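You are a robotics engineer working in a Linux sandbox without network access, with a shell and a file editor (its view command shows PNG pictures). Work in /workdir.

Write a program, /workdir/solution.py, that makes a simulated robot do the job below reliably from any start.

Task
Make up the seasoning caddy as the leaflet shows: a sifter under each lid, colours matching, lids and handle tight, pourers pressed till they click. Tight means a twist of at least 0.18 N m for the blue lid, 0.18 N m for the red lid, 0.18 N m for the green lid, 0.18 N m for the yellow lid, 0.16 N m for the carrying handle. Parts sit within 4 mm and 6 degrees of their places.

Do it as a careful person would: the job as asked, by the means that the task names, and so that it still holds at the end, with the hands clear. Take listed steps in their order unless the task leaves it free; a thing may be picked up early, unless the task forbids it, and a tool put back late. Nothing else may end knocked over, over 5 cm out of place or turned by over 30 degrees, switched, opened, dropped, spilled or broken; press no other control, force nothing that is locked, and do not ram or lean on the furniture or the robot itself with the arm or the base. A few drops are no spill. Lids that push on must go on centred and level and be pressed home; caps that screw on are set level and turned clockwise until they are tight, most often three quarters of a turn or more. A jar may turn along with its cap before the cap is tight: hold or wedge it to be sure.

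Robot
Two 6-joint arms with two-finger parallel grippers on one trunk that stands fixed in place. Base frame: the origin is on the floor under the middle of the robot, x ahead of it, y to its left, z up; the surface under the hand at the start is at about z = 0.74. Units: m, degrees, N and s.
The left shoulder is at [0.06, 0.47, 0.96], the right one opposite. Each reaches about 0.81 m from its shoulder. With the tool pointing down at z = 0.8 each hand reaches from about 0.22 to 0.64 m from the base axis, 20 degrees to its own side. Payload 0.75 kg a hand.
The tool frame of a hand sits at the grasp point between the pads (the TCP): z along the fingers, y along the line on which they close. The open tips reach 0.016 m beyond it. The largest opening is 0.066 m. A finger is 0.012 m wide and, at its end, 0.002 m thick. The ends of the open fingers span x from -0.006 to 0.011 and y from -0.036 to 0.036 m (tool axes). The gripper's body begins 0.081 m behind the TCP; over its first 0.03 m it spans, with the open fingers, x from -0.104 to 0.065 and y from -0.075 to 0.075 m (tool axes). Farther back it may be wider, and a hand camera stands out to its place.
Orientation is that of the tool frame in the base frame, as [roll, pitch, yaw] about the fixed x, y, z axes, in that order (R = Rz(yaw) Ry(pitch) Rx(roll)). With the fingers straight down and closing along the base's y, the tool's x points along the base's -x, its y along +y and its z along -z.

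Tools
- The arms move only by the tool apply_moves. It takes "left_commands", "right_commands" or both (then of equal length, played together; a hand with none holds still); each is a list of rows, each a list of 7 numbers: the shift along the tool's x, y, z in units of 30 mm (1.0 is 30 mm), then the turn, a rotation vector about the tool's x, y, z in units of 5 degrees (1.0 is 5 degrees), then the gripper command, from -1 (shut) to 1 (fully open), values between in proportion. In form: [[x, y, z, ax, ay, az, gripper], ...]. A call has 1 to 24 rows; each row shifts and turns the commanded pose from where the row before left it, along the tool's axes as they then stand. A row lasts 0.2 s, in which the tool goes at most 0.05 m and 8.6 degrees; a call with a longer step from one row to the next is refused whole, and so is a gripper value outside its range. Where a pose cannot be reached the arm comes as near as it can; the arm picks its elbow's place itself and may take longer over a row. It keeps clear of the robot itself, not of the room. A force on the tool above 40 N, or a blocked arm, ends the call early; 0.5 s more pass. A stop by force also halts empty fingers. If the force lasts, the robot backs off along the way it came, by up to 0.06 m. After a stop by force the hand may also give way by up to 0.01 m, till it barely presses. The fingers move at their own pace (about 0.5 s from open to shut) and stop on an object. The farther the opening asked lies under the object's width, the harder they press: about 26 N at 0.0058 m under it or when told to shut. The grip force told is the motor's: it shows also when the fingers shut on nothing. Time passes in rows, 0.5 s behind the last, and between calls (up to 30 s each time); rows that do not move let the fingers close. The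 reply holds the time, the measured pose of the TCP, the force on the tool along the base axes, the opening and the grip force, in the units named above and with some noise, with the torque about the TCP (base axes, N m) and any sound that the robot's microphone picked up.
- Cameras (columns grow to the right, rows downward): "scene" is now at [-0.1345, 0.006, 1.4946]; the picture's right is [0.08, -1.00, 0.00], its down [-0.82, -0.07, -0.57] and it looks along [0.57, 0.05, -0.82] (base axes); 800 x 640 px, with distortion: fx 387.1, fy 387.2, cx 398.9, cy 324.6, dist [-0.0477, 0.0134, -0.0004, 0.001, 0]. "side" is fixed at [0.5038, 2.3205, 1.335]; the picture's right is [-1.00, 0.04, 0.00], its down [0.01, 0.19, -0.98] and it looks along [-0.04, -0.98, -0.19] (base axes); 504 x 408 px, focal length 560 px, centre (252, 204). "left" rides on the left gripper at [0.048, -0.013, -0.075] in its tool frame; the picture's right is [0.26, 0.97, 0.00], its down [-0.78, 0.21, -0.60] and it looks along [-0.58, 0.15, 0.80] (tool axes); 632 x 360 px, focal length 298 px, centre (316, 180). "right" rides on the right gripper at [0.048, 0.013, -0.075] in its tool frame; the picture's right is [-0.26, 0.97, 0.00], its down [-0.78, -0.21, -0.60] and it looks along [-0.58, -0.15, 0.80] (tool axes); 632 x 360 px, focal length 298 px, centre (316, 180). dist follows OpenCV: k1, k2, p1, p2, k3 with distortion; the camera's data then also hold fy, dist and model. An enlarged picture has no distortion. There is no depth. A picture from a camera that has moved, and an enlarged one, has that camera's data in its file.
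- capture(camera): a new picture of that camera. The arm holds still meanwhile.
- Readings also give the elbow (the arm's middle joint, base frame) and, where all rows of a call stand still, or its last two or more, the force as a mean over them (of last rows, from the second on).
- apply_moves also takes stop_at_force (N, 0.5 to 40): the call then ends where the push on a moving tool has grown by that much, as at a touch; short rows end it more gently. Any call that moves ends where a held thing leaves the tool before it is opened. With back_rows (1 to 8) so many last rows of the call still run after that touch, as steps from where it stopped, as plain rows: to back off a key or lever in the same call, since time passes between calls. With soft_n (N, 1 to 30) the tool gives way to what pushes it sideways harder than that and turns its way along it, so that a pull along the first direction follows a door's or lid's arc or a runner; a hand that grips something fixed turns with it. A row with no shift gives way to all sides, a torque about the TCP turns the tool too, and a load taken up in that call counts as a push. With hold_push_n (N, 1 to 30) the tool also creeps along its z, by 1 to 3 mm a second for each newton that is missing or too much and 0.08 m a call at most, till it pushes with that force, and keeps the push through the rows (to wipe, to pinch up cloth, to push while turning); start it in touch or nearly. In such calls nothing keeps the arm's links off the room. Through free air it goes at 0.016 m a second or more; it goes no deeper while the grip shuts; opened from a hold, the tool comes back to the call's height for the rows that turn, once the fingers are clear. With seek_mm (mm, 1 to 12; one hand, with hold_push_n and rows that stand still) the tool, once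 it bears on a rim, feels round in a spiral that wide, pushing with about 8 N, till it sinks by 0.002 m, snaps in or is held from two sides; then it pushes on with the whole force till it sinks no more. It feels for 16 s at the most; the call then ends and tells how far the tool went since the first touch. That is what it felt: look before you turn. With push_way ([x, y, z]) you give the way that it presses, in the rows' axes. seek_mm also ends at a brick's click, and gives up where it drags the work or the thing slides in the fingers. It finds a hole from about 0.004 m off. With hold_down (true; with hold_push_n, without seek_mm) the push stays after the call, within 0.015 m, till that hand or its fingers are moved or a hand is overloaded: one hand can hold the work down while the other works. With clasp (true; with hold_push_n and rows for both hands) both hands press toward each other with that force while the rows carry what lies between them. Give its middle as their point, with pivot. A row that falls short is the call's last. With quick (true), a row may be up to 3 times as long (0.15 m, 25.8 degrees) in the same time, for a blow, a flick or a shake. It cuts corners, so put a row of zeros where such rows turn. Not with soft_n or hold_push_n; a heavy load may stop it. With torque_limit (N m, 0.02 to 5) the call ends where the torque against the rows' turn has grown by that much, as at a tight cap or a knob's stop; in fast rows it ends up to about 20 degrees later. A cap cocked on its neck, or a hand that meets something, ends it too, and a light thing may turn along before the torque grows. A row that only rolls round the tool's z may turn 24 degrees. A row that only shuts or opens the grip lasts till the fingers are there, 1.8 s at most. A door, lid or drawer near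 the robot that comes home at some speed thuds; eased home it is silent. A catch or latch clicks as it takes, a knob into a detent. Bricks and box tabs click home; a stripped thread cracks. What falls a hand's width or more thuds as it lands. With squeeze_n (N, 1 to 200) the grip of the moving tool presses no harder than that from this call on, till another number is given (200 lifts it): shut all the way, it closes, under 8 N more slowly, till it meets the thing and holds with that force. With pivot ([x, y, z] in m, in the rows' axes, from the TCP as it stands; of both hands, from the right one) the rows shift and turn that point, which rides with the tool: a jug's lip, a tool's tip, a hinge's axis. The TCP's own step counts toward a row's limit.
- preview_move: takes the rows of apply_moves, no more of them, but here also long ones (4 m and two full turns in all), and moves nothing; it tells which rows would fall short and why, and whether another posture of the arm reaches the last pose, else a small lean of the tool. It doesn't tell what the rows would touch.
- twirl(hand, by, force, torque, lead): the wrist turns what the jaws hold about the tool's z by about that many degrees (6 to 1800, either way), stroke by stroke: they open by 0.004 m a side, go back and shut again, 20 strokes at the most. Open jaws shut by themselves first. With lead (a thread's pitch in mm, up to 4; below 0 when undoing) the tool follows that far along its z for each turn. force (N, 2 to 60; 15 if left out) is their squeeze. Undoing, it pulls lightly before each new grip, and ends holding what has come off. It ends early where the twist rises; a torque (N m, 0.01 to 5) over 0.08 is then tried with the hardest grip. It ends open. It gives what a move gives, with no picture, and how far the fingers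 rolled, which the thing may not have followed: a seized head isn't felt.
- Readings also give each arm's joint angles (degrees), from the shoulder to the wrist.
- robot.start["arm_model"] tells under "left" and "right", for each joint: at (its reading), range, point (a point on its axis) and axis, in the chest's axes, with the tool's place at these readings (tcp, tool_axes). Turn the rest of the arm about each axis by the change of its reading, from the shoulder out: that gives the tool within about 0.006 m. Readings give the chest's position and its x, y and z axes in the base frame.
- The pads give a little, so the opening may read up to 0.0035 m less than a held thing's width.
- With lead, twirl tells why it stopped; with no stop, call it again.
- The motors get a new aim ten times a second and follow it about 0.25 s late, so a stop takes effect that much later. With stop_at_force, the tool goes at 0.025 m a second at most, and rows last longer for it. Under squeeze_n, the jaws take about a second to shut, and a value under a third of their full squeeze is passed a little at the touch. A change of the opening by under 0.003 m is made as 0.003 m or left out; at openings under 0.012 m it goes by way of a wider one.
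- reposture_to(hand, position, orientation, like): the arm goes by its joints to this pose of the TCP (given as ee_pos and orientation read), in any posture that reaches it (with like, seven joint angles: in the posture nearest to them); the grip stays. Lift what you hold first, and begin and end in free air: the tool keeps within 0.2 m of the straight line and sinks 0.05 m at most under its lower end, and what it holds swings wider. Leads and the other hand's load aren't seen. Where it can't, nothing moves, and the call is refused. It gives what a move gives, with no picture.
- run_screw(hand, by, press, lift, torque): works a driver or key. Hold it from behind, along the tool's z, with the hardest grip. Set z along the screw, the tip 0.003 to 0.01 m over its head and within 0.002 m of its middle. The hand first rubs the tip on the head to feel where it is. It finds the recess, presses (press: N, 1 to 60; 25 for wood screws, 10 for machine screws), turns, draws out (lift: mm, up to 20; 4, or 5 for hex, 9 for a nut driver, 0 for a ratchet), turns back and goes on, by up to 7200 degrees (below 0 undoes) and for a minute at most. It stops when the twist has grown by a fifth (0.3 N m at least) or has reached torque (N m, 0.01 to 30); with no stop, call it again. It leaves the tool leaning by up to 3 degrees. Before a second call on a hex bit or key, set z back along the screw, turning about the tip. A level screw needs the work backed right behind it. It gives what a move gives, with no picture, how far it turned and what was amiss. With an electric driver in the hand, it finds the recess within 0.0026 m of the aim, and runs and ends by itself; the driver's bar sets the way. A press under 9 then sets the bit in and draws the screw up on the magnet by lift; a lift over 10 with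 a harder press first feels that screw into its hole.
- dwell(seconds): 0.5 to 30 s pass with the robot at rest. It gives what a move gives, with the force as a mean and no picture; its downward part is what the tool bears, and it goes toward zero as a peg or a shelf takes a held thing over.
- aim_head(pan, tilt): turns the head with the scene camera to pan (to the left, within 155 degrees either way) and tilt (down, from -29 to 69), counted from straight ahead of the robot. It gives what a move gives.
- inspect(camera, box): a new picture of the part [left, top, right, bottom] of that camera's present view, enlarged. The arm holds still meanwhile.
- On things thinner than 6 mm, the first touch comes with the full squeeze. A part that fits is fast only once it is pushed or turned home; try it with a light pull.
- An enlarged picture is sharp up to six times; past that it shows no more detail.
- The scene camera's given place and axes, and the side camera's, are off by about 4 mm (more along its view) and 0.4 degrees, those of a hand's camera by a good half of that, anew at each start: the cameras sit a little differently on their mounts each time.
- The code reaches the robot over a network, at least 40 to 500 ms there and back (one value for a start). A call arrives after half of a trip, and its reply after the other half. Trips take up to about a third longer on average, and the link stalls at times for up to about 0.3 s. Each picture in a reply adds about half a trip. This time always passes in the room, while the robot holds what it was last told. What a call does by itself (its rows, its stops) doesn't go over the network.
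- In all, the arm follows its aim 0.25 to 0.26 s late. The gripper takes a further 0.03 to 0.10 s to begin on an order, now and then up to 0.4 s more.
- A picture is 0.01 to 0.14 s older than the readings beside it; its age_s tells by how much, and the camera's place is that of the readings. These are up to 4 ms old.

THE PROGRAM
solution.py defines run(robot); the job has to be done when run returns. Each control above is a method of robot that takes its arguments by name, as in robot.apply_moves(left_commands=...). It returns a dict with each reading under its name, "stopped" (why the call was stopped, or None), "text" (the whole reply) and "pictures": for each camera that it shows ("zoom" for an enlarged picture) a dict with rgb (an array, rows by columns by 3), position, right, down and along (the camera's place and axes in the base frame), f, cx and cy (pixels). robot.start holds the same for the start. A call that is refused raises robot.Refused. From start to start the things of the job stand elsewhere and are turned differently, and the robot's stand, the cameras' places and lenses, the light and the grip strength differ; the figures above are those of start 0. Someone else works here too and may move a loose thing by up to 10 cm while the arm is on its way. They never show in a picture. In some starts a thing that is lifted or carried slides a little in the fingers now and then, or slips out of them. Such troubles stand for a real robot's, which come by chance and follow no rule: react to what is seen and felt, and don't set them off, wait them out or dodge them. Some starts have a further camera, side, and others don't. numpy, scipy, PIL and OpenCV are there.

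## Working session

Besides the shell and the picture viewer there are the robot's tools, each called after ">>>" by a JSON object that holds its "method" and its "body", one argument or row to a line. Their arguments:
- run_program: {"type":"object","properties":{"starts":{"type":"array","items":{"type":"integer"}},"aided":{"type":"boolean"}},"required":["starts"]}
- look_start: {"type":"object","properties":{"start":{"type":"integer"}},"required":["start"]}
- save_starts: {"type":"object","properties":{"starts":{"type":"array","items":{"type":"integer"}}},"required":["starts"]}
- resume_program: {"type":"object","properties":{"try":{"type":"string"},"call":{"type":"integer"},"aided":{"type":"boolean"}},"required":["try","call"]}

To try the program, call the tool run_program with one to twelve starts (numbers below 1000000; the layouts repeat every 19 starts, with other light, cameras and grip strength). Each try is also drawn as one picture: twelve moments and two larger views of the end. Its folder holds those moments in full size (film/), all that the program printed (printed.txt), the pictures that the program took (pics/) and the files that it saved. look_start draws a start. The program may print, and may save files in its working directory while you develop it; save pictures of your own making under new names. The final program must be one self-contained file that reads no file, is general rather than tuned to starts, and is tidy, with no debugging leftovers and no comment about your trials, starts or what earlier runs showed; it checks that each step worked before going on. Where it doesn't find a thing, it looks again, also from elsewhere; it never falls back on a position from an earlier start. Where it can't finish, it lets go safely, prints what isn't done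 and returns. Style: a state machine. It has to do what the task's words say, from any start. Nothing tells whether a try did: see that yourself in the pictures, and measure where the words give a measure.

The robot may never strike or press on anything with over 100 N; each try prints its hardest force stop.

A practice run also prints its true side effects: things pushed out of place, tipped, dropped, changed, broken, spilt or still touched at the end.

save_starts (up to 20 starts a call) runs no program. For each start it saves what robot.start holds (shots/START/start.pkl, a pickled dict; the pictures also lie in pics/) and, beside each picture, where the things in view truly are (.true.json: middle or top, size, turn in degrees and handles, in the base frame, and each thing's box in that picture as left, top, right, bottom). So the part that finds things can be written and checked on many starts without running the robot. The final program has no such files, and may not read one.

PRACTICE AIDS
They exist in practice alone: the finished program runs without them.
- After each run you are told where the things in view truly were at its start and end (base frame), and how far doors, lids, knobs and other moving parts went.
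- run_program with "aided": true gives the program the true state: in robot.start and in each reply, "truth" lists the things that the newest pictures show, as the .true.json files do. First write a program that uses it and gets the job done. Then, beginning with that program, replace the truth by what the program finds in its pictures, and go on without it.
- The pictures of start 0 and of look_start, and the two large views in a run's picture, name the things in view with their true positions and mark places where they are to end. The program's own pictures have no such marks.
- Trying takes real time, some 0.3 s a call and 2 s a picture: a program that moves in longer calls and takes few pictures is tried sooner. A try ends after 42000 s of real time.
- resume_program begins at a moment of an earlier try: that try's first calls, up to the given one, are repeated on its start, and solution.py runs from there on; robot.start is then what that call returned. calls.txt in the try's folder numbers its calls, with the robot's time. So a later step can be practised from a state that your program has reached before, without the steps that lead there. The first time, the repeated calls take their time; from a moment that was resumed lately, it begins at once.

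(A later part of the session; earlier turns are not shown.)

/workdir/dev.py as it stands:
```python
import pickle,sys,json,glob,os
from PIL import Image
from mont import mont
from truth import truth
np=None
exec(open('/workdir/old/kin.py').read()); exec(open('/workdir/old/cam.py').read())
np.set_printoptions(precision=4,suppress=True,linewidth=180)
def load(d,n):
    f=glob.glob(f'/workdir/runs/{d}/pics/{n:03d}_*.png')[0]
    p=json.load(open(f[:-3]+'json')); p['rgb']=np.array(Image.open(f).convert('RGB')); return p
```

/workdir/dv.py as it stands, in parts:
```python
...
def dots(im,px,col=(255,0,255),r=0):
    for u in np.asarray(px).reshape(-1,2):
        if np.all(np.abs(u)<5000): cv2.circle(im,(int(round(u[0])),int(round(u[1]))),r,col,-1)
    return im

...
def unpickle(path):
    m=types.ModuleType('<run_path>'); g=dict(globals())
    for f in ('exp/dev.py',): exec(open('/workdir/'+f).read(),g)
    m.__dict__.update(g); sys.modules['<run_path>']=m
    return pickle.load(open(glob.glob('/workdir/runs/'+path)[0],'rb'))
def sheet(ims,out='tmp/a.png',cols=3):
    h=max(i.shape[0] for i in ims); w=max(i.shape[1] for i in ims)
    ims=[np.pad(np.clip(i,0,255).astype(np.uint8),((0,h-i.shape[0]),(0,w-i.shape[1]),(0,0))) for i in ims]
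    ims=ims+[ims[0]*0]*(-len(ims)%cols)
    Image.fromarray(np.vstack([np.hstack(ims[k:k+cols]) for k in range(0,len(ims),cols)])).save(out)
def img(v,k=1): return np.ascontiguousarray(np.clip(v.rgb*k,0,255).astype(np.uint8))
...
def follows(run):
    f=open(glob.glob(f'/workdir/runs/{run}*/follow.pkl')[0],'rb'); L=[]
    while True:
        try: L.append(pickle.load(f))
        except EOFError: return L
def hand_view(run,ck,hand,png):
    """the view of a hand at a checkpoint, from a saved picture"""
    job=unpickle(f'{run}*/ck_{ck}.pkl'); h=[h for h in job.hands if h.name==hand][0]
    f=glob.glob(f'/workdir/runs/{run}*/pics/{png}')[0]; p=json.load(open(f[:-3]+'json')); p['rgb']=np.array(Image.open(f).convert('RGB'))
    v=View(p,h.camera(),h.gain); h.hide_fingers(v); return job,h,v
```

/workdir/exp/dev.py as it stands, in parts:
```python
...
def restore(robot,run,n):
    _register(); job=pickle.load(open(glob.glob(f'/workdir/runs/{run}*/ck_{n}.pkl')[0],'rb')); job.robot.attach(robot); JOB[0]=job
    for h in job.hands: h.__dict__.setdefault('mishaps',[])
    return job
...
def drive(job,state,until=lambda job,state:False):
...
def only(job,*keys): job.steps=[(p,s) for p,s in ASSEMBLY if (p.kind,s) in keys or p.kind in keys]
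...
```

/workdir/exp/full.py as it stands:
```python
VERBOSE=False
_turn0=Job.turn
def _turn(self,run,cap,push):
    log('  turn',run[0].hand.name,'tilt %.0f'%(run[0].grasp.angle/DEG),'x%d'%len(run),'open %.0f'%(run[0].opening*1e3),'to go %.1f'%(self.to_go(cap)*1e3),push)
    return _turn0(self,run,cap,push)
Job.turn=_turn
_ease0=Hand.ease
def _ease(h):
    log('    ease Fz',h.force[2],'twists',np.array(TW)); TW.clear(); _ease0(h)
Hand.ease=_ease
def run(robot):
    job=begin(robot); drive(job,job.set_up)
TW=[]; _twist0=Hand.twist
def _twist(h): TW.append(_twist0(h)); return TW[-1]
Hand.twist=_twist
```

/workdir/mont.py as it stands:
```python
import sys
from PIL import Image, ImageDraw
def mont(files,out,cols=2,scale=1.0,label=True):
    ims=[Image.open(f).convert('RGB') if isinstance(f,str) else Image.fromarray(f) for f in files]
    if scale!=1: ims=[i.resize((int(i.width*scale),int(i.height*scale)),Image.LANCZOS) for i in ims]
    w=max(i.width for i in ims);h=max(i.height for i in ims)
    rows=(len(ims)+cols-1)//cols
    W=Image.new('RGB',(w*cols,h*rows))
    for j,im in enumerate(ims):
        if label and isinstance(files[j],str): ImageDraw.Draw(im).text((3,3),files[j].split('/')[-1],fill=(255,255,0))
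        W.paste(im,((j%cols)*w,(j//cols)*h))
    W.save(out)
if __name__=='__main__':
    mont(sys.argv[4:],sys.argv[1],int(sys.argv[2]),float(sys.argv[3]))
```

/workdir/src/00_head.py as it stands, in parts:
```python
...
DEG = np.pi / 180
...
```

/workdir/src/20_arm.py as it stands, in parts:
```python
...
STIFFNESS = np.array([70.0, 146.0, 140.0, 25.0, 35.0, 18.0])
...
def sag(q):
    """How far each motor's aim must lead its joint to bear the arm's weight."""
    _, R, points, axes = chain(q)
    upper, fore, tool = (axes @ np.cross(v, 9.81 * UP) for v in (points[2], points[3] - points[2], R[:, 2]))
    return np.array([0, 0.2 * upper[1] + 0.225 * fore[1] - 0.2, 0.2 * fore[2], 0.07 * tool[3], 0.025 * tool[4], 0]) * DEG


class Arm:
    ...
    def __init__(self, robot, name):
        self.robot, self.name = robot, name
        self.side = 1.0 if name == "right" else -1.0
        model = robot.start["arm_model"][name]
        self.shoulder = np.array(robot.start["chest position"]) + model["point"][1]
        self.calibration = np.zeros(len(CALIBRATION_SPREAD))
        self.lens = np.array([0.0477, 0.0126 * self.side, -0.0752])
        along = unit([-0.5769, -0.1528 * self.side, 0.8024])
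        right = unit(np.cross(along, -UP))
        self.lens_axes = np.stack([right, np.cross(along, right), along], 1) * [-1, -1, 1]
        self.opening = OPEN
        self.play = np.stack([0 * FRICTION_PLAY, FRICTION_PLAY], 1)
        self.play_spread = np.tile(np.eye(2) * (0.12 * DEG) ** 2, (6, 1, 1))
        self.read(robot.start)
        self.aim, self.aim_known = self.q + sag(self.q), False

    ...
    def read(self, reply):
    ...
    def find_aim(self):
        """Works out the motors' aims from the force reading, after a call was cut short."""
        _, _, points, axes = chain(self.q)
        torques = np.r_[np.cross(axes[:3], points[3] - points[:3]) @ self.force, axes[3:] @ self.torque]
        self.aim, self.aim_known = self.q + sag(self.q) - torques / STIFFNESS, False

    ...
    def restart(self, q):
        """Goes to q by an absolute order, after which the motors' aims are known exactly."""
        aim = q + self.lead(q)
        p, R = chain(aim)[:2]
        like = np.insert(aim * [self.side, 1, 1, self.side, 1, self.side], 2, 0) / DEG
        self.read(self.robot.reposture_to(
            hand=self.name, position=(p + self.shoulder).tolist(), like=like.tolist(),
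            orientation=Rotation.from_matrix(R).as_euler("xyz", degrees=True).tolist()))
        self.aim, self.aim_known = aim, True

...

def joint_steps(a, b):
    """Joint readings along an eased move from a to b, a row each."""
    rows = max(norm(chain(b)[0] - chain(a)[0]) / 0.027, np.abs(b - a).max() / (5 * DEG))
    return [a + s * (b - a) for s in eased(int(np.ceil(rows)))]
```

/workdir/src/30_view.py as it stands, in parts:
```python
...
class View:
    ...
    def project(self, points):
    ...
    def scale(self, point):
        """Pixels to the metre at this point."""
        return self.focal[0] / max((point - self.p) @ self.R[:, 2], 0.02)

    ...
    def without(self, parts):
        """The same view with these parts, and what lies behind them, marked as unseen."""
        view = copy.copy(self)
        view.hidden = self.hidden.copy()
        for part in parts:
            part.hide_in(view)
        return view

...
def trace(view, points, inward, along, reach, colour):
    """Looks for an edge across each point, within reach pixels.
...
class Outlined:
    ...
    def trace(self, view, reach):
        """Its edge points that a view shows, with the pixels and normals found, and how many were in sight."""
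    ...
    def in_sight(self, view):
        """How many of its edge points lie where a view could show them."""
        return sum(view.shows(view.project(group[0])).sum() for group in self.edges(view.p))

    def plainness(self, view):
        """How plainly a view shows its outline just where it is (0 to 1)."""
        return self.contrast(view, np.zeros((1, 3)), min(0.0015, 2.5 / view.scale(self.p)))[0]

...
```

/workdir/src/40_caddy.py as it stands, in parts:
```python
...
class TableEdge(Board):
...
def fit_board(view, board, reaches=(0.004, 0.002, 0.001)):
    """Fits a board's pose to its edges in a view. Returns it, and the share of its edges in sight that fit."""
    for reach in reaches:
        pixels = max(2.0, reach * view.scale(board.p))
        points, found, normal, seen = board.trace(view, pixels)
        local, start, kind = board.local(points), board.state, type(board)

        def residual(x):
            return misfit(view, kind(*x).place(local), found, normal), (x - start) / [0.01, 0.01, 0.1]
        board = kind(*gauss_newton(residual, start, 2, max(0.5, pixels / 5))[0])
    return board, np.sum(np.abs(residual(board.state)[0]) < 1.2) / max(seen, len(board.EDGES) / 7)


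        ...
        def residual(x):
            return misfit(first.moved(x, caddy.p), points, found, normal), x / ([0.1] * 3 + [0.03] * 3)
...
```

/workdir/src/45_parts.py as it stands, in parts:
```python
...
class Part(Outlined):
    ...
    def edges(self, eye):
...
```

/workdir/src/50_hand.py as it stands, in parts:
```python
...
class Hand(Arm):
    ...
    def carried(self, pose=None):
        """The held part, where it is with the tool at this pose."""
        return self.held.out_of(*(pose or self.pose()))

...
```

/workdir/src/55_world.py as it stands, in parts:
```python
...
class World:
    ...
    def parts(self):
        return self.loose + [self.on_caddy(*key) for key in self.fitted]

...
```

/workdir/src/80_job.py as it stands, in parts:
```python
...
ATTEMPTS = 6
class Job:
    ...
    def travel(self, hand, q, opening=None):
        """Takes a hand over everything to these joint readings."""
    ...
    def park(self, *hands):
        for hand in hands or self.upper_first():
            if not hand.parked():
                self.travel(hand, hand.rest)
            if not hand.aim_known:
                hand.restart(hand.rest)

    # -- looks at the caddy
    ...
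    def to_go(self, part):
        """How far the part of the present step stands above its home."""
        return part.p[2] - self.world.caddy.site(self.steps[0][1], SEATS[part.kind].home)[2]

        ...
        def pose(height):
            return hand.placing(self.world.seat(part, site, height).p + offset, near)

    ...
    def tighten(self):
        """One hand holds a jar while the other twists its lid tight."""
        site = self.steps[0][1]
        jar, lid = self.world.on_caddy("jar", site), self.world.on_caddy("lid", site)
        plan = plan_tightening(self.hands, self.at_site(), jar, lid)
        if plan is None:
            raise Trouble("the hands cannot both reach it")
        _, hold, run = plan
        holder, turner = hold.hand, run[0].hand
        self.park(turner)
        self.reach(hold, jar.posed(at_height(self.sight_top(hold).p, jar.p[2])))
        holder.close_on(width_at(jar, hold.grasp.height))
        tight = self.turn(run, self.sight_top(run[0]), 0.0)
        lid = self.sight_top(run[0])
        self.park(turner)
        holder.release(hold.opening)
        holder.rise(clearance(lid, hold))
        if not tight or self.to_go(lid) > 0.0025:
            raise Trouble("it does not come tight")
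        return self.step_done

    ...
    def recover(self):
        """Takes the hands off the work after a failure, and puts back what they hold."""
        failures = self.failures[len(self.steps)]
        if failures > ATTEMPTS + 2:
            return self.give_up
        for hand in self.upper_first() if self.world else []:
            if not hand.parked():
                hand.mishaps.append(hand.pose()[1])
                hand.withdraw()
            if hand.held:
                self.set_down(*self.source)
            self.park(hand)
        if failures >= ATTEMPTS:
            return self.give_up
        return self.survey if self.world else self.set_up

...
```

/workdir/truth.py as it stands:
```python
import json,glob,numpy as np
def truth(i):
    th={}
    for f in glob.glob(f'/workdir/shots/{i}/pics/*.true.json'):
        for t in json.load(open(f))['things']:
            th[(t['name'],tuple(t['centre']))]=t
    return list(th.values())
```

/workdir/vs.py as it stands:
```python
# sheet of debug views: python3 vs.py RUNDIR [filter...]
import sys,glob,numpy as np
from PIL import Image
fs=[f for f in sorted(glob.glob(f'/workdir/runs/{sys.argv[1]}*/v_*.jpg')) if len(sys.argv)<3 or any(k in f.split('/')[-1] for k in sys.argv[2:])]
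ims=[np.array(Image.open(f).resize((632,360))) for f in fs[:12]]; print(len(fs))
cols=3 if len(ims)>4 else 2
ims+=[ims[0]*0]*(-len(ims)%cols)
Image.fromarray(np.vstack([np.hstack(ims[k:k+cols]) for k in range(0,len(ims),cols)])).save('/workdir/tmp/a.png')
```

```bash
cd /workdir && cat > t10.py <<'E'
from dv import *
job=unpickle('038*/ck_886.pkl'); h=job.hands[1]
np.set_printoptions(precision=2,suppress=True)
L=[f for f in follows('038') if 886<f['n']<=893]
print(h.aim/DEG,h.q/DEG,h.aim_known)
for f in L:
    print(f['n'],len(f['qs']),'\n q0',f['q0']/DEG,'\n aim0',f['aim0']/DEG,'\n q',f['q']/DEG,'\n target',f['qs'][-1]/DEG,'\n aim',f['aim']/DEG, f['F'],f['T'])
    if f['n']==888:
        for q in f['qs']: print('    ',q/DEG,h.pose(q)[0])
E
python3 t10.py; sed -n 880,893p runs/038_start7/calls.txt
```

```text
[-50.18 -22.46 113.07  -0.57  89.11  -2.62] [-48.48 -24.27 112.27  -4.19  94.66   1.4 ] True
888 23 
 q0 [-48.48 -24.27 112.27  -4.19  94.66   1.4 ] 
 aim0 [-50.18 -22.46 113.07  -0.57  89.11  -2.62] 
 q [  -7.83   33.52  101.67   31.7    53.17 -110.3 ] 
 target [  -6.26   35.07   96.45   33.79   53.34 -110.49] 
 aim [  -6.24   34.84   95.66   33.79   54.33 -113.89] [-8.4  1.3  2.5] [-0.01  0.13  0.03]
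     [-47.73 -23.22 111.99  -3.51  93.93  -0.58] [ 0.22 -0.65  1.07]
     [-46.9  -22.06 111.68  -2.77  93.12  -2.78] [ 0.23 -0.65  1.06]
     [-45.92 -20.67 111.31  -1.88  92.15  -5.39] [ 0.24 -0.65  1.06]
     [-44.72 -18.98 110.86  -0.8   90.98  -8.57] [ 0.25 -0.65  1.05]
     [-43.25 -16.92 110.31   0.52  89.54 -12.46] [ 0.27 -0.65  1.05]
     [-41.49 -14.45 109.65   2.1   87.82 -17.13] [ 0.28 -0.64  1.04]
     [-39.43 -11.55 108.88   3.96  85.8  -22.59] [ 0.31 -0.64  1.03]
     [-37.09  -8.26 108.     6.06  83.51 -28.79] [ 0.33 -0.63  1.02]
     [-34.5   -4.63 107.03   8.39  80.98 -35.64] [ 0.35 -0.63  1.  ]
     [-31.73  -0.73 105.99  10.88  78.26 -42.99] [ 0.38 -0.61  0.99]
     [-28.84   3.34 104.91  13.48  75.43 -50.66] [ 0.4  -0.6   0.97]
     [-25.9    7.46 103.81  16.12  72.56 -58.43] [ 0.43 -0.58  0.95]
     [-23.01  11.53 102.72  18.72  69.73 -66.1 ] [ 0.45 -0.57  0.93]
     [-20.24  15.43 101.69  21.22  67.02 -73.45] [ 0.47 -0.55  0.91]
     [-17.65  19.06 100.72  23.54  64.48 -80.3 ] [ 0.49 -0.53  0.89]
     [-15.31  22.35  99.84  25.65  62.19 -86.51] [ 0.5  -0.51  0.88]
     [-13.25  25.24  99.07  27.5   60.18 -91.96] [ 0.51 -0.49  0.86]
     [-11.49  27.72  98.41  29.08  58.46 -96.63] [ 0.52 -0.48  0.84]
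     [ -10.02   29.78   97.86   30.4    57.02 -100.52] [ 0.52 -0.47  0.83]
     [  -8.82   31.47   97.41   31.49   55.84 -103.71] [ 0.52 -0.46  0.82]
     [  -7.84   32.86   97.04   32.37   54.88 -106.31] [ 0.53 -0.45  0.81]
     [  -7.01   34.02   96.73   33.12   54.07 -108.51] [ 0.53 -0.44  0.81]
     [  -6.26   35.07   96.45   33.79   53.34 -110.49] [ 0.53 -0.43  0.8 ]
890 5 
 q0 [  -7.8    33.55  101.67   31.78   53.11 -110.55] 
 aim0 [  -6.24   34.84   95.66   33.79   54.33 -113.89] 
 q [  -3.49   34.16  100.55   32.62   51.79 -107.2 ] 
 target [  -2.32   35.61   95.43   34.38   51.85 -107.19] 
 aim [  -2.11   35.53   95.52   34.53   52.89 -110.64] [ 0.6 -0.3  5.7] [-0.08 -0.02  0.04]
891 2 
 q0 [  -3.49   34.16  100.55   32.62   51.79 -107.2 ] 
 aim0 [  -2.11   35.53   95.52   34.53   52.89 -110.64] 
 q [  -3.62   34.97   99.83   34.51   50.93 -109.2 ] 
 target [  -2.32   37.13   95.49   35.16   50.63 -108.46] 
 aim [  -1.95   37.21   94.56   35.45   51.68 -111.91] [-8.8 -1.6 18.5] [-0.07 -0.27 -0.12]
892 4 
 q0 [  -3.62   34.97   99.83   34.51   50.93 -109.2 ] 
 aim0 [  -1.95   37.21   94.56   35.45   51.68 -111.91] 
 q [  -3.64   35.43   99.32   36.13   50.05 -111.1 ] 
 target [  -2.33   39.72   95.38   36.49   48.73 -110.54] 
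 aim [  -4.06   34.6    99.3    36.41   50.48 -110.75] [3.  1.  1.6] [-0.06 -0.26 -0.01]
893 1 
 q0 [  -3.64   35.43   99.32   36.13   50.05 -111.1 ] 
 aim0 [  -4.06   34.6    99.3    36.41   50.48 -110.75] 
 q [  -3.36   35.43   99.32   36.13   50.05 -114.1 ] 
 target [  -3.64   35.43   99.32   36.13   50.05 -111.1 ] 
 aim [  -3.57   34.9    98.75   36.45   51.15 -114.15] [ 1.2 -0.6  0.6] [-0.01 -0.03 -0.18]
880 1518.3 s reposture_to
881 1519.4 s apply_moves
882 1520.7 s apply_moves
883 1526.3 s apply_moves
884 1530.2 s apply_moves
885 1530.4 s inspect
886 1530.7 s inspect
887 1536.9 s apply_moves
888 1538.9 s apply_moves
889 1539.0 s capture
890 1541.0 s apply_moves
891 1542.6 s apply_moves
892 1544.2 s apply_moves
893 1545.2 s apply_moves
```

```bash
cd /workdir && cat > t10.py <<'E'
from dv import *
np.set_printoptions(precision=2,suppress=True)
L=[f for f in follows('037') if 866<f['n']<=893]
for f in L:
    print(f['n'],f['hand'],len(f['qs']),'q',f['q']/DEG,'aim-q',(f['aim']-f['q'])/DEG,f['free'],f['stop'])
E
python3 t10.py; tail -22 runs/037*/dev.log | grep -v "stops so far: ., the hardest at .. N'\]" | cut -c1-260; grep -E "^ *(87[0-9]|88[0-6]) " runs/038_start7/calls.txt | tr '\n' ';'
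```

```text
867 left 1 q [-40.61  33.44  95.93 -56.22  35.66  86.4 ] aim-q [-0.9  -1.59  0.21 -0.77 -0.03 -0.67] True None
868 left 1 q [-40.88  33.19  96.45 -56.31  35.58  86.3 ] aim-q [-0.86 -1.35 -0.14 -0.67  0.36 -0.74] True None
869 left 1 q [-40.91  33.72  95.68 -56.5   36.39  86.6 ] aim-q [-0.39 -0.23 -0.42 -1.26  0.11  0.37] True None
870 left 1 q [-40.87  33.59  96.09 -56.8   36.29  86.7 ] aim-q [-0.45 -1.61  0.24 -1.08  0.01 -0.09] True None
872 left 4 q [-38.77  37.56  88.28 -51.8   48.5   92.2 ] aim-q [-0.19  0.05 -1.26  0.19  0.89  1.02] False None
873 left 1 q [-38.79  37.61  88.16 -51.71  48.57  92.2 ] aim-q [-0.39 -0.95 -0.24 -1.05 -0.06 -0.07] False None
875 left 2 q [-38.79  34.45  87.6  -49.6   50.08  88.6 ] aim-q [-0.44 -1.57 -1.01 -0.36  0.56 -0.76] True None
876 left 6 q [-36.77  25.94 102.84 -55.09  38.7   88.  ] aim-q [-0.25  0.13  0.15 -1.03  0.25  0.16] True None
879 left 24 q [ 50.39 -21.12 113.28  -1.31  87.33   0.5 ] aim-q [-0.69 -0.91 -0.21  0.94  0.75 -1.17] True None
882 right 3 q [  49.41   40.79   94.47  110.31   28.7  -129.6 ] aim-q [ 0.09 -3.23  0.92  1.21  1.69 -5.57] True None
884 right 30 q [-48.48 -24.27 112.27  -4.19  94.66   1.4 ] aim-q [-1.7   1.81  0.8   3.61 -5.55 -4.02] True None
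888 right 23 q [  -7.74   33.4   101.71   31.52   53.11 -110.3 ] aim-q [ 1.5   1.43 -6.04  2.27  1.22 -3.59] True None
890 right 1 q [  -8.93   32.4   106.22   29.74   53.26 -110.5 ] aim-q [ 1.09  0.28 -4.94  1.9   0.98 -3.19] False None
892 right 4 q [ -10.04   20.39  108.37   24.24   65.19 -102.6 ] aim-q [ 0.86  0.21 -4.66  1.66 -0.27 -3.45] True None
[911 1582s]   refind green lid NONE
[911 1582s] TROUBLE fetch green lid the right camera does not see it where it was
[911 1582s] checkpoint recover green lid
[911 1582s]     ease F [-8.2 -0.3  2.7] roll 0.07 w 63.0 
[919 1595s]   caddy scene True [-0. -0.  0.] [437.95  79.36  -3.81]
[919 1595s] checkpoint fetch green lid
[922 1604s]   refind green lid NONE
[922 1604s] TROUBLE fetch green lid the right camera does not see it where it was
[922 1604s] checkpoint recover green lid
[922 1604s]     ease F [-7.8  0.4  4. ] roll 0.08 w 63.0 
[930 1616s]   caddy scene True [-0.  0. -0.] [437.95  79.36  -3.82]
[930 1616s] checkpoint fetch green lid
[933 1624s]   refind green lid NONE
[933 1624s] TROUBLE fetch green lid the right camera does not see it where it was
[933 1624s] checkpoint recover green lid
[933 1624s]     ease F [-6.8  0.4  2. ] roll 0.03 w 63.0 
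[941 1636s]   caddy scene True [ 0. -0.  0.] [437.95  79.36  -3.82]
[941 1636s] checkpoint fetch green lid
[944 1645s]   refind green lid NONE
[944 1645s] TROUBLE fetch green lid the right camera does not see it where it was
[944 1645s] checkpoint recover green lid
[944 1645s]     ease F [-6.9  0.7  3.2] roll 0.06 w 63.0 
870 1501.0 s apply_moves;871 1502.6 s apply_moves;872 1504.1 s apply_moves;873 1505.0 s apply_moves;874 1505.9 s apply_moves;875 1507.0 s apply_moves;876 1509.1 s apply_moves;877 1509.3 s capture;878 1515.1 s apply_moves;879 1517.4 s apply_moves;880 1518.3 s reposture_to;881 1519.4 s apply_moves;882 1520.7 s apply_moves;883 1526.3 s apply_moves;884 1530.2 s apply_moves;885 1530.4 s inspect;886 1530.7 s inspect;
```

```bash
cd /workdir && cat > t10.py <<'E'
from dv import *
np.set_printoptions(precision=2,suppress=True)
L=[f for f in follows('037') if f['n']<=867]
for f in L[-22:]:
    print(f['n'],f['hand'],len(f['qs']),'q',f['q']/DEG,'aim-q',(f['aim']-f['q'])/DEG,f['free'],f['F'],(f['stop'] or '')[:60])
E
python3 t10.py; grep -v "stops so far: ., the hardest at .. N'\]" runs/037*/dev.log | awk -F'[][ ]' '$2>835 && $2<887' | cut -c1-260
```

```text
838 right 29 q [  42.71   30.81  115.21  116.22   37.89 -143.2 ] aim-q [-0.06  0.03 -1.13 -0.7   1.59 -4.1 ] True [-4.9 -4.8  4.7] 
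840 right 8 q [  49.05   40.72   95.38  113.2    30.01 -133.9 ] aim-q [ 0.5  -0.48 -0.83 -0.32  1.66 -3.89] True [-3.7 -6.6  5.2] 
841 right 2 q [  49.02   46.24   94.5   118.12   33.09 -140.4 ] aim-q [ 0.   -0.06 -1.39 -0.45  1.81 -3.81] True [-5.6 -5.3  4.7] 
842 right 2 q [  49.     49.31   93.46  120.91   34.59 -144.1 ] aim-q [-0.02 -0.12 -1.45 -1.16  1.62 -3.09] True [-4.  -4.9  5.5] 
843 right 1 q [  49.45   49.29   93.36  122.4    33.51 -145.2 ] aim-q [ 0.22 -1.8  -1.18 -1.17  1.71 -3.18] True [-0.6 -1.2 -4.4] 
844 right 1 q [  49.48   49.31   93.23  122.42   33.99 -145.5 ] aim-q [-0.07 -1.84 -1.01 -1.36  1.57 -3.03] True [-0.3  0.4 -4.2] 
845 right 1 q [  49.48   49.22   93.24  122.02   33.88 -145.2 ] aim-q [-0.05 -1.77 -0.48 -0.84  1.69 -3.15] True [ 2.7  4.1 -7.4] 
848 left 24 q [-36.99  26.63 102.82 -54.69  39.    87.4 ] aim-q [-0.31 -0.46 -0.68 -1.1  -0.44  0.98] True [-6.2  5.   3.4] 
850 left 4 q [-41.4   29.95  95.88 -51.3   38.27  79.7 ] aim-q [-0.03 -0.27 -0.09 -1.13 -0.36  1.1 ] True [-0.7  0.   3.5] 
851 left 1 q [-41.39  30.98  96.04 -52.21  36.88  81.1 ] aim-q [ 0.06 -0.43  0.17 -0.78 -0.41  0.54] True [ 1.2 -0.9  3.6] 
852 left 2 q [-41.38  33.06  96.86 -55.41  34.99  84.8 ] aim-q [ 0.06 -0.21 -0.17 -0.81 -0.11  0.8 ] True [ 0.9 -0.4  4.5] 
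853 left 1 q [-41.37  33.19  96.66 -55.7   35.08  85.3 ] aim-q [ 0.06 -0.31 -1.01 -0.59  0.14  0.45] True [-2.9  1.7  2.7] 
854 left 1 q [-41.39  33.21  96.54 -55.61  35.27  85.3 ] aim-q [ 0.09 -1.05 -0.94 -0.52 -0.04  0.11] True [-4.9  2.7 -1. ] 
856 left 5 q [-40.69  34.51  94.47 -55.01  38.68  87.8 ] aim-q [-0.25 -1.14  0.12 -1.75 -1.13 -2.49] False [ 5.7 -4.   0.4] stopped in row 4 (left hand): the torque grew by the amount 
857 left 1 q [-40.66  34.4   94.85 -55.61  38.47  88.2 ] aim-q [ 0.03 -0.92 -0.83  0.05  0.06 -0.2 ] False [ 3.5 -6.1  0.6] 
859 left 1 q [-40.78  33.07  96.9  -56.2   35.6   87.4 ] aim-q [-0.57 -1.46 -0.52 -0.77 -0.05 -1.53] True [ 8.2 -6.7 -5.2] 
860 left 1 q [-40.85  33.24  96.59 -56.59  36.57  87.4 ] aim-q [-0.02  0.14 -1.42 -1.32  0.1  -0.66] True [-8.2  5.5  3.6] 
861 left 1 q [-40.78  33.36  96.48 -57.2   36.6   87.8 ] aim-q [-0.16  0.08 -1.38 -0.68 -0.31 -1.27] True [-7.2  5.   2.8] 
862 left 1 q [-40.76  33.52  96.4  -57.09  36.58  87.9 ] aim-q [-0.11 -0.03 -1.34 -0.79 -0.01 -1.15] True [-6.9  4.8  2. ] 
864 left 5 q [-40.59  33.96  95.63 -56.51  37.25  88.  ] aim-q [-0.72 -0.9   0.25 -1.02 -0.39 -0.57] False [ 6.5 -3.   1.7] stopped in row 3 (left hand): the torque grew by the amount 
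865 left 1 q [-40.6   33.95  95.68 -56.6   37.18  88.  ] aim-q [-0.08 -0.79 -0.74 -0.59  0.01  0.02] False [-5.9  2.5 -1.2] 
867 left 1 q [-40.61  33.44  95.93 -56.22  35.66  86.4 ] aim-q [-0.9  -1.59  0.21 -0.77 -0.03 -0.67] True [ 8.3 -5.1 -5.2] 
[839 1460s]   seated red lid [-1.25  0.58 -0.4 ] [-0.31 -0.67] plain 1.00
[849 1478s]   seated red lid [1.93 0.55 1.41] [-0.    0.04] plain 1.00
[849 1478s]   turn left tilt 40 x5 open 58 to go 1.8 0.0 True
[856 1487s] TEXT ['stopped in row 4 (left hand): the torque grew by the amount asked; the commanded pose is now the measured one']
[856 1487s]     ease F [ 5.7 -4.   0.4] roll 0.78 w 45.6 stopped in row 4 (
[864 1495s] TEXT ['stopped in row 3 (left hand): the torque grew by the amount asked; the commanded pose is now the measured one']
[864 1495s]     ease F [ 6.5 -3.   1.7] roll 0.18 w 45.5 stopped in row 3 (
[872 1504s]     ease F [-9.9  5.6  2.6] roll -0.90 w 46.1 
[877 1509s]   seated red lid [ 0.69 -0.06 -0.42] [0.57 0.11] plain 1.00
[886 1530s]   caddy scene True [-1.07 -0.29  0.  ] [437.96  79.36  -3.82]
[886 1530s] checkpoint fetch green lid
```

```bash
cd /workdir && cat > t10.py <<'E'
from dv import *
import sys
np.set_printoptions(precision=1,suppress=True)
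for run in ('033','034','035','036','037'):
  try: L=[f for f in follows(run) if f['hand']=='right']
  except Exception as e: print(run,e); continue
  last=None
  for f in L:
    d=(f['aim']-f['q'])/DEG
    if last is None or abs(d[5]-last[5])>1.5 or f['stop']: print(run,f['n'],len(f['qs']),'q',f['q']/DEG,'aim-q',d,f['free'],(f['stop'] or '')[:40])
    last=d
E
python3 t10.py | tail -40; grep reposture runs/038_start7/calls.txt
```

```text
033 227 27 q [   2.7   27.8  119.    53.    48.8 -131.5] aim-q [ 0.2 -0.   0.1  0.6 -0.2 -1. ] True 
034 227 33 q [  19.7   58.    55.9    8.1  104.  -160.8] aim-q [ 0.2 -0.5 -0.7  0.2  0.1 -0.6] True 
035 308 30 q [  46.2   27.4  121.3  113.9   42.3 -147.3] aim-q [ 0.2 -0.3  0.   0.4  0.3 -0.7] True 
037 308 30 q [  46.5   27.7  120.8  114.1   42.1 -147.3] aim-q [ 0.1 -0.2  0.2  0.4  0.3 -0.7] True 
037 377 3 q [  54.5   36.1  103.2  114.4   33.4 -136.3] aim-q [-0.1 -2.4  0.8  0.7  0.4 -2. ] True 
037 618 3 q [  48.5   39.8   94.1  103.6   30.7 -125.8] aim-q [ 0.  -1.7  0.2  1.1  0.5 -3.6] True 
037 621 4 q [ 48.1  30.9  91.9  81.9  27.5 -98.3] aim-q [ 0.4 -2.3 -0.   1.9  0.2 -4.5] True 
037 623 28 q [-50.  -23.  112.8  -1.7  90.9   0.4] aim-q [-0.2  0.5  0.5  1.3 -3.2 -1.3] True 
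037 809 4 q [  47.9   40.6   93.4  104.    31.8 -125.7] aim-q [ 0.2 -2.3  0.5  0.8  1.  -4.3] True 
037 812 4 q [ 47.3  31.7  91.2  83.8  28.9 -99.5] aim-q [ 0.5 -2.4  0.2  2.6  0.9 -6.1] True 
037 814 28 q [-49.9 -24.2 113.1  -2.9  93.    0.5] aim-q [-0.3  1.6  0.2  2.6 -4.4 -2.5] True 
037 882 3 q [  49.4   40.8   94.5  110.3   28.7 -129.6] aim-q [ 0.1 -3.2  0.9  1.2  1.7 -5.6] True 
037 884 30 q [-48.5 -24.3 112.3  -4.2  94.7   1.4] aim-q [-1.7  1.8  0.8  3.6 -5.5 -4. ] True 
1 3.0 s reposture_to
2 5.9 s reposture_to
375 670.8 s reposture_to
616 1090.3 s reposture_to
807 1379.7 s reposture_to
880 1518.3 s reposture_to
898 1556.0 s reposture_to
```

```bash
cd /workdir && ls runs/038_start7/pics | sed -n 1,200p | tr '\n' ' ' | cut -c1-600; cat > t10.py <<'E'
from dv import *
job,h,v=hand_view('038',916,'right',sys.argv[1])
w=job.world
view=v.without([*w.parts(),h.carried()])
print(w.caddy.in_sight(view), w.caddy.plainness(view))
c,share=fit_board(view,w.caddy); print((c.state-w.caddy.state)*[1e3,1e3,1/DEG],share)
p,f,n,seen=c.trace(view,max(2,0.001*view.scale(c.p)))
print(len(p),seen)
im=cv2.resize(img(view)*np.uint8(view.hidden[...,None]<.5),None,fx=2,fy=2)
dots(im,view.project(c.edges(view.p)[0][0])*2+.5,(0,255,255),1); dots(im,f*2+.5,(255,0,255),2)
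Image.fromarray(im[:400]).save('tmp/a.png')
E
```

```text
1005_right.json 1005_right.png 1007_right.json 1007_right.png 1013_right.json 1013_right.png 1018_left.json 1018_left.png 1111_left.json 1111_left.png 1117_right.json 1117_right.png 1125_left.json 1125_left.png 1146_left.json 1146_left.png 1156_zoom.json 1156_zoom.png 1157_zoom.json 1157_zoom.png 1160_left.json 1160_left.png 1199_left.json 1199_left.png 1204_right.json 1204_right.png 1213_left.json 1213_left.png 1237_left.json 1237_left.png 1244_zoom.json 1244_zoom.png 1245_zoom.json 1245_zoom.png 1248_right.json 1248_right.png 1256_right.json 1256_right.png 1258_right.json 1258_right.png 1264
```

```bash
cd /workdir && ls runs/038_start7/pics | grep png | sort -n | head -14 | tr '\n' ' '; grep -E "capture|inspect" runs/038_start7/calls.txt | awk '$1>=885 && $1<=930' | tr '\n' ';'
```

```text
952_zoom.png 955_right.png 965_zoom.png 966_zoom.png 968_right.png 980_right.png 982_right.png 992_zoom.png 993_zoom.png 995_right.png 1005_right.png 1007_right.png 1013_right.png 1018_left.png 885 1530.4 s inspect;886 1530.7 s inspect;889 1539.0 s capture;899 1556.2 s inspect;900 1556.5 s inspect;902 1562.9 s capture;914 1581.1 s capture;916 1582.3 s capture;926 1601.9 s inspect;927 1602.2 s inspect;929 1608.7 s capture;
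```

```bash
cd /workdir && python3 t10.py 982_right.png
```

```text
53 0.2994738070764274
[ 0.14  0.46 -0.37] 0.5070093457943925
49 51
```

View /workdir/tmp/a.png

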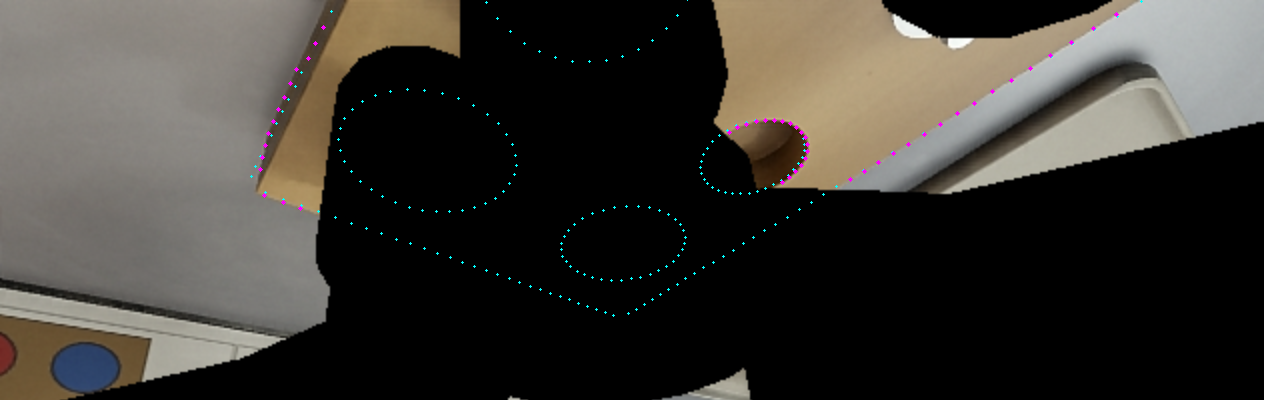

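```bash
cd /workdir && python3 - <<'E'
import re
def sub(f,a,b,n=1):
    s=open(f).read(); assert s.count(a)>=1,(f,a); open(f,'w').write(s.replace(a,b) if n==0 else s.replace(a,b,n))
sub('src/20_arm.py','self.aim, self.aim_known = self.q + sag(self.q), False','self.aim = self.q + sag(self.q)')
sub('src/20_arm.py','self.aim, self.aim_known = self.q + sag(self.q) - torques / STIFFNESS, False','self.aim = self.q + sag(self.q) - torques / STIFFNESS')
sub('src/20_arm.py','self.aim, self.aim_known = aim, True','self.aim = aim')
sub('src/20_arm.py','''else s




def joint_steps''','''else s


def joint_steps''')
sub('src/80_job.py','''                self.travel(hand, hand.rest)
            if not hand.aim_known:
                hand.restart(hand.rest)
''','''                self.travel(hand, hand.rest)
                hand.restart(hand.rest)
''')
sub('src/80_job.py','''            self.park(hand)
        if failures >= ATTEMPTS:''','''            self.park(hand)
            hand.restart(hand.rest)
        if failures >= ATTEMPTS:''')
sub('src/80_job.py','if not tight or self.to_go(lid) > 0.0025:','if not tight or self.to_go(lid) > 0.004:')
sub('src/40_caddy.py','''    return board, np.sum(np.abs(residual(board.state)[0]) < 1.2) / max(seen, len(board.EDGES) / 7)''','''    fitting = np.abs(residual(board.state)[0]) < max(1.2, 0.0012 * view.scale(board.p))
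    return board, fitting.sum() / max(seen, len(board.EDGES) / 7)''')
E
python3 t10.py 982_right.png
cat > exp/resume.py <<'E'
VERBOSE=True
def run(robot):
    job=restore(robot,'038_start7',1378); only(job,'cruet','pourer','holder','handle'); job.failures.clear()
    for h in job.hands: h.restart(h.rest); h.play[:,0]=0
    drive(job,job.survey)
E
python3 build.py exp/dev.py exp/full.py exp/resume.py
```

```text
53 0.2994738070764274
[ 0.14  0.46 -0.37] 0.7850467289719626
49 51
```

>>> {"method": "resume_program", "body": {
  "try": "038_start7",
  "call": 1378
}}

```text
start 7: the program ran to its end; ended at 2891 s after 340 calls; force stops 1, the hardest at 40 N; side effects: none; picture: runs/039_start7/film.png
truly, at the start (base frame, m): bamboo caddy middle [0.496, 0.026, 0.761], turned 75.0 degrees; salt jar middle [0.535, 0.276, 0.779], turned -168.0 degrees; sifter middle [0.343, -0.161, 0.745], turned -121.0 degrees; chilli jar middle [0.448, 0.425, 0.779], turned -90.0 degrees; sifter middle [0.422, -0.295, 0.749], turned 136.0 degrees; pepper jar middle [0.457, 0.335, 0.779], turned 171.0 degrees; sifter middle [0.645, -0.308, 0.749], turned -98.0 degrees; cumin jar middle [0.538, 0.425, 0.779], turned -90.0 degrees; sifter middle [0.481, -0.249, 0.749], turned -89.0 degrees; soy cruet middle [0.628, 0.34, 0.796], turned -90.0 degrees; vinegar cruet middle [0.608, 0.418, 0.796], turned -142.0 degrees; toothpick holder middle [0.604, 0.274, 0.774], turned -71.0 degrees; blue lid middle [0.538, -0.215, 0.755], turned -90.0 degrees; red lid middle [0.623, -0.385, 0.755], turned -90.0 degrees; green lid middle [0.525, -0.401, 0.755], turned 106.0 degrees; yellow lid middle [0.56, -0.284, 0.755], turned 12.0 degrees
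truly, at the end (base frame, m): bamboo caddy middle [0.432, 0.081, 0.761], turned -4.0 degrees; salt jar middle [0.322, 0.051, 0.787], turned -123.0 degrees; chilli jar middle [0.393, 0.046, 0.787], turned 57.0 degrees; sifter middle [0.539, 0.036, 0.821], turned 37.0 degrees; pepper jar middle [0.465, 0.041, 0.787], turned -12.0 degrees; sifter middle [0.465, 0.041, 0.821], turned 174.0 degrees; cumin jar middle [0.538, 0.036, 0.787], turned -91.0 degrees; soy cruet middle [0.327, 0.128, 0.804], turned -120.0 degrees; vinegar cruet middle [0.542, 0.113, 0.804], turned -172.0 degrees; toothpick holder middle [0.486, 0.117, 0.782], turned -61.0 degrees; blue lid middle [0.322, 0.051, 0.818], turned -9.0 degrees; red lid middle [0.393, 0.046, 0.818], turned 108.0 degrees; green lid middle [0.465, 0.041, 0.818], turned 21.0 degrees; yellow lid middle [0.538, 0.036, 0.818], turned 73.0 degrees; black pourer middle [0.327, 0.128, 0.867], turned 40.0 degrees; orange pourer middle [0.542, 0.113, 0.867], turned 123.0 degrees
black cruet: done
orange cruet: done
black pourer: done
orange pourer: done
holder: done
handle: the handle is not made out in the right hand
handle: the handle is not made out in the right hand
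handle: the handle is not made out in the right hand
handle: the handle is not seen on its seat
handle: the handle is not made out in the left hand
handle: the handle is not seen on its seat
Not done: handle
```

```bash
cd /workdir; grep -v "  move " runs/039_start7/dev.log | cut -c1-200 | sed -n '1,200p' | grep -v "checkpoint place" | cut -c1-150; python3 vs.py 039 $(ls runs/039_start7 | grep -E "^v_1(5[2-9]|[67])" | cut -c3-6 | sort -u | head -12)
```

```text
[1382 2335s]   caddy scene True [ 0.88  0.01 -0.07] [436.95  81.37  -3.61]
[1382 2335s] checkpoint fetch black cruet
[1384 2343s]   refind black cruet [ 0.45 -0.48 -0.02] turn 0 plain 0.79
[1391 2354s]   load black cruet shift [-0.91  0.12  0.88] axis [ 0.9  -0.01 -0.15] plain 0.86 w 42.7 
[1393 2356s]   load black cruet shift [-0.02 -0.02  0.29] axis [-0.04  0.06  0.01] plain 0.87 w 42.7 
[1401 2364s]   seated black cruet [ 0.14  0.52 -1.61] [-0.68  0.65] plain 0.85
[1406 2372s]   caddy scene True [-0.01  0.03 -0.01] [436.94  81.39  -3.62]
[1406 2372s] checkpoint fetch orange cruet
[1408 2378s]   refind orange cruet [ 0.57 -0.12 -0.01] turn 0 plain 0.70
[1415 2390s]   load orange cruet shift [-0.6   0.66 -0.94] axis [ 0.95 -0.62 -0.15] plain 0.70 w 43.0 
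[1417 2391s]   load orange cruet shift [-0.    0.09 -0.36] axis [ 0.09 -0.2  -0.01] plain 0.72 w 43.0 
[1426 2401s]   seated orange cruet [ 0.13  0.45 -1.26] [-0.15  0.53] plain 0.65
[1431 2409s]   caddy scene True [-0.15  0.08  0.05] [436.79  81.47  -3.57]
[1431 2409s] checkpoint fetch black pourer
[1433 2416s]   refind black pourer [ 1.06  0.06 -1.25] turn 2 plain 0.66
[1442 2432s]   load black pourer shift [ 10.89  -0.56 -15.39] axis [-7.41 -0.2  14.38] plain 0.53 w 24.5 
[1444 2435s]   load black pourer shift [-2.14 -0.15  0.98] axis [-1.01  1.55  3.27] plain 0.57 w 24.5 
[1451 2441s]   load black pourer shift [-10.43   0.75  16.44] axis [ 10.69   0.19 -20.6 ] plain 0.71 w 24.5 
[1457 2449s]   seated black pourer [-0.86 -0.95 -1.16] [0.14 0.46] plain 0.58
[1457 2449s] checkpoint press black pourer
[1460 2456s]   seated black pourer [0.14 0.91 0.02] [ 0.02 -0.01] plain 0.82
[1467 2464s] TEXT ['heard: snap']
[1471 2467s]   seated black pourer [ 0.08  0.63 -1.  ] [-0.01 -0.16] plain 0.82
[1476 2475s]   caddy scene True [-0.03 -0.11  0.03] [436.79  81.48  -3.58]
[1476 2475s] checkpoint fetch orange pourer
[1478 2481s]   refind orange pourer [ 0.9   0.31 -0.1 ] turn 3 plain 0.88
[1487 2495s]   load orange pourer shift [-1.03  0.08  1.03] axis [ 4.69 -0.71 -4.21] plain 0.73 w 24.5 
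[1489 2496s]   load orange pourer shift [ 0.19 -0.02 -0.79] axis [ 0.65 -0.37 -0.51] plain 0.70 w 24.5 
[1498 2506s]   seated orange pourer [-0.41  0.62 -1.1 ] [-0.08  0.38] plain 0.82
[1498 2506s] checkpoint press orange pourer
[1500 2511s]   seated orange pourer [-1.05  0.06  0.37] [-0.05  0.05] plain 0.93
[1508 2520s] TEXT ['heard: snap']
[1512 2524s]   seated orange pourer [-0.3   0.55 -1.01] [-0.08  0.1 ] plain 0.88
[1517 2532s]   caddy scene True [-0.01  0.01  0.  ] [436.79  81.49  -3.57]
[1517 2532s] checkpoint fetch holder
[1520 2541s]   refind holder [ 0.38 -0.17  0.2 ] turn 0 plain 0.83
[1528 2552s]   load holder shift [-0.04  0.3  -0.59] axis [ 0.33 -0.62  0.  ] plain 0.66 w 28.4 
[1530 2553s]   load holder shift [0.02 0.08 0.04] axis [-0.06 -0.08  0.  ] plain 0.65 w 28.4 
[1536 2560s]   seated holder [ 1.38 -0.36  0.8 ] [-1.15 -0.63] plain 0.81
[1541 2569s]   caddy scene True [-0.07 -0.04 -0.01] [436.72  81.45  -3.58]
[1541 2569s] checkpoint fetch handle
[1544 2578s]   refind handle [1.81 2.26 0.17] turn 5 plain 0.61
[1552 2596s]   load handle shift [0. 0. 0.] axis [0. 0. 0.] plain 0.41 w 12.8 the handle is not made out in the right hand
[1552 2596s] TROUBLE place handle the handle is not made out in the right hand
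[1552 2596s] checkpoint recover handle
[1553 2598s]     ease Fz 2.0 twists []
[1568 2626s]   caddy scene True [-0.   -0.01  0.  ] [436.72  81.44  -3.58]
[1568 2626s] checkpoint fetch handle
[1571 2635s]   refind handle [-2.74  1.65  0.09] turn 3 plain 0.50
[1581 2653s]   load handle shift [0. 0. 0.] axis [0. 0. 0.] plain 0.39 w 12.8 the handle is not made out in the right hand
[1581 2653s] TROUBLE place handle the handle is not made out in the right hand
[1581 2653s] checkpoint recover handle
[1582 2655s]     ease Fz 2.9 twists []
[1597 2682s]   caddy scene True [0.   0.01 0.01] [436.72  81.45  -3.57]
[1597 2682s] checkpoint fetch handle
[1600 2691s]   refind handle [-2.6   1.86 -0.36] turn 3 plain 0.52
[1610 2708s]   load handle shift [0. 0. 0.] axis [0. 0. 0.] plain 0.38 w 12.8 the handle is not made out in the right hand
[1610 2708s] TROUBLE place handle the handle is not made out in the right hand
[1610 2708s] checkpoint recover handle
[1611 2709s]     ease Fz 1.9 twists []
[1628 2736s]   caddy scene True [-0.   -0.02  0.  ] [436.72  81.44  -3.57]
[1628 2736s] checkpoint fetch handle
[1631 2746s]   refind handle [ 1.23  1.67 -0.1 ] turn 4 plain 0.51
[1642 2765s]   load handle shift [ 5.29 -0.12 31.29] axis [ -1.72   0.1  -13.86] plain 0.42 w 12.8 
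[1644 2767s]   load handle shift [16.   -0.08 55.5 ] axis [-10.64   0.04 -21.62] plain 0.45 w 12.8 
[1650 2775s] TEXT ['heard: thud']
[1653 2780s]   seated handle the handle is not seen on its seat
[1653 2780s] TROUBLE place handle the handle is not seen on its seat
[1653 2780s] checkpoint recover handle
[1654 2781s]     ease Fz 3.9 twists []
[1664 2796s]   caddy scene True [-0. -0. -0.] [436.72  81.43  -3.58]
[1664 2796s] checkpoint fetch handle
[1667 2808s]   refind handle [ 0.23 -0.86 -1.09] turn 1 plain 0.52
[1676 2822s]   load handle shift [0. 0. 0.] axis [0. 0. 0.] plain 0.35 w 12.8 the handle is not made out in the left hand
[1676 2822s] TROUBLE place handle the handle is not made out in the left hand
[1676 2822s] checkpoint recover handle
[1677 2824s]     ease Fz 3.2 twists []
[1691 2846s]   caddy scene True [ 0.   -0.01 -0.01] [436.72  81.42  -3.59]
[1691 2846s] checkpoint fetch handle
[1694 2854s]   refind handle [-0.39  1.22  0.72] turn 1 plain 0.64
[1702 2868s]   load handle shift [ 6.51  0.27 34.84] axis [ -1.85  -0.14 -14.91] plain 0.43 w 12.8 
[1704 2870s]   load handle shift [ 0.64  0.12 -1.19] axis [0.05 0.08 0.18] plain 0.44 w 12.8 
[1710 2877s]   seated handle the handle is not seen on its seat
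[1710 2877s] TROUBLE place handle the handle is not seen on its seat
[1710 2877s] checkpoint recover handle
[1711 2879s]     ease Fz 4.5 twists []
12
```

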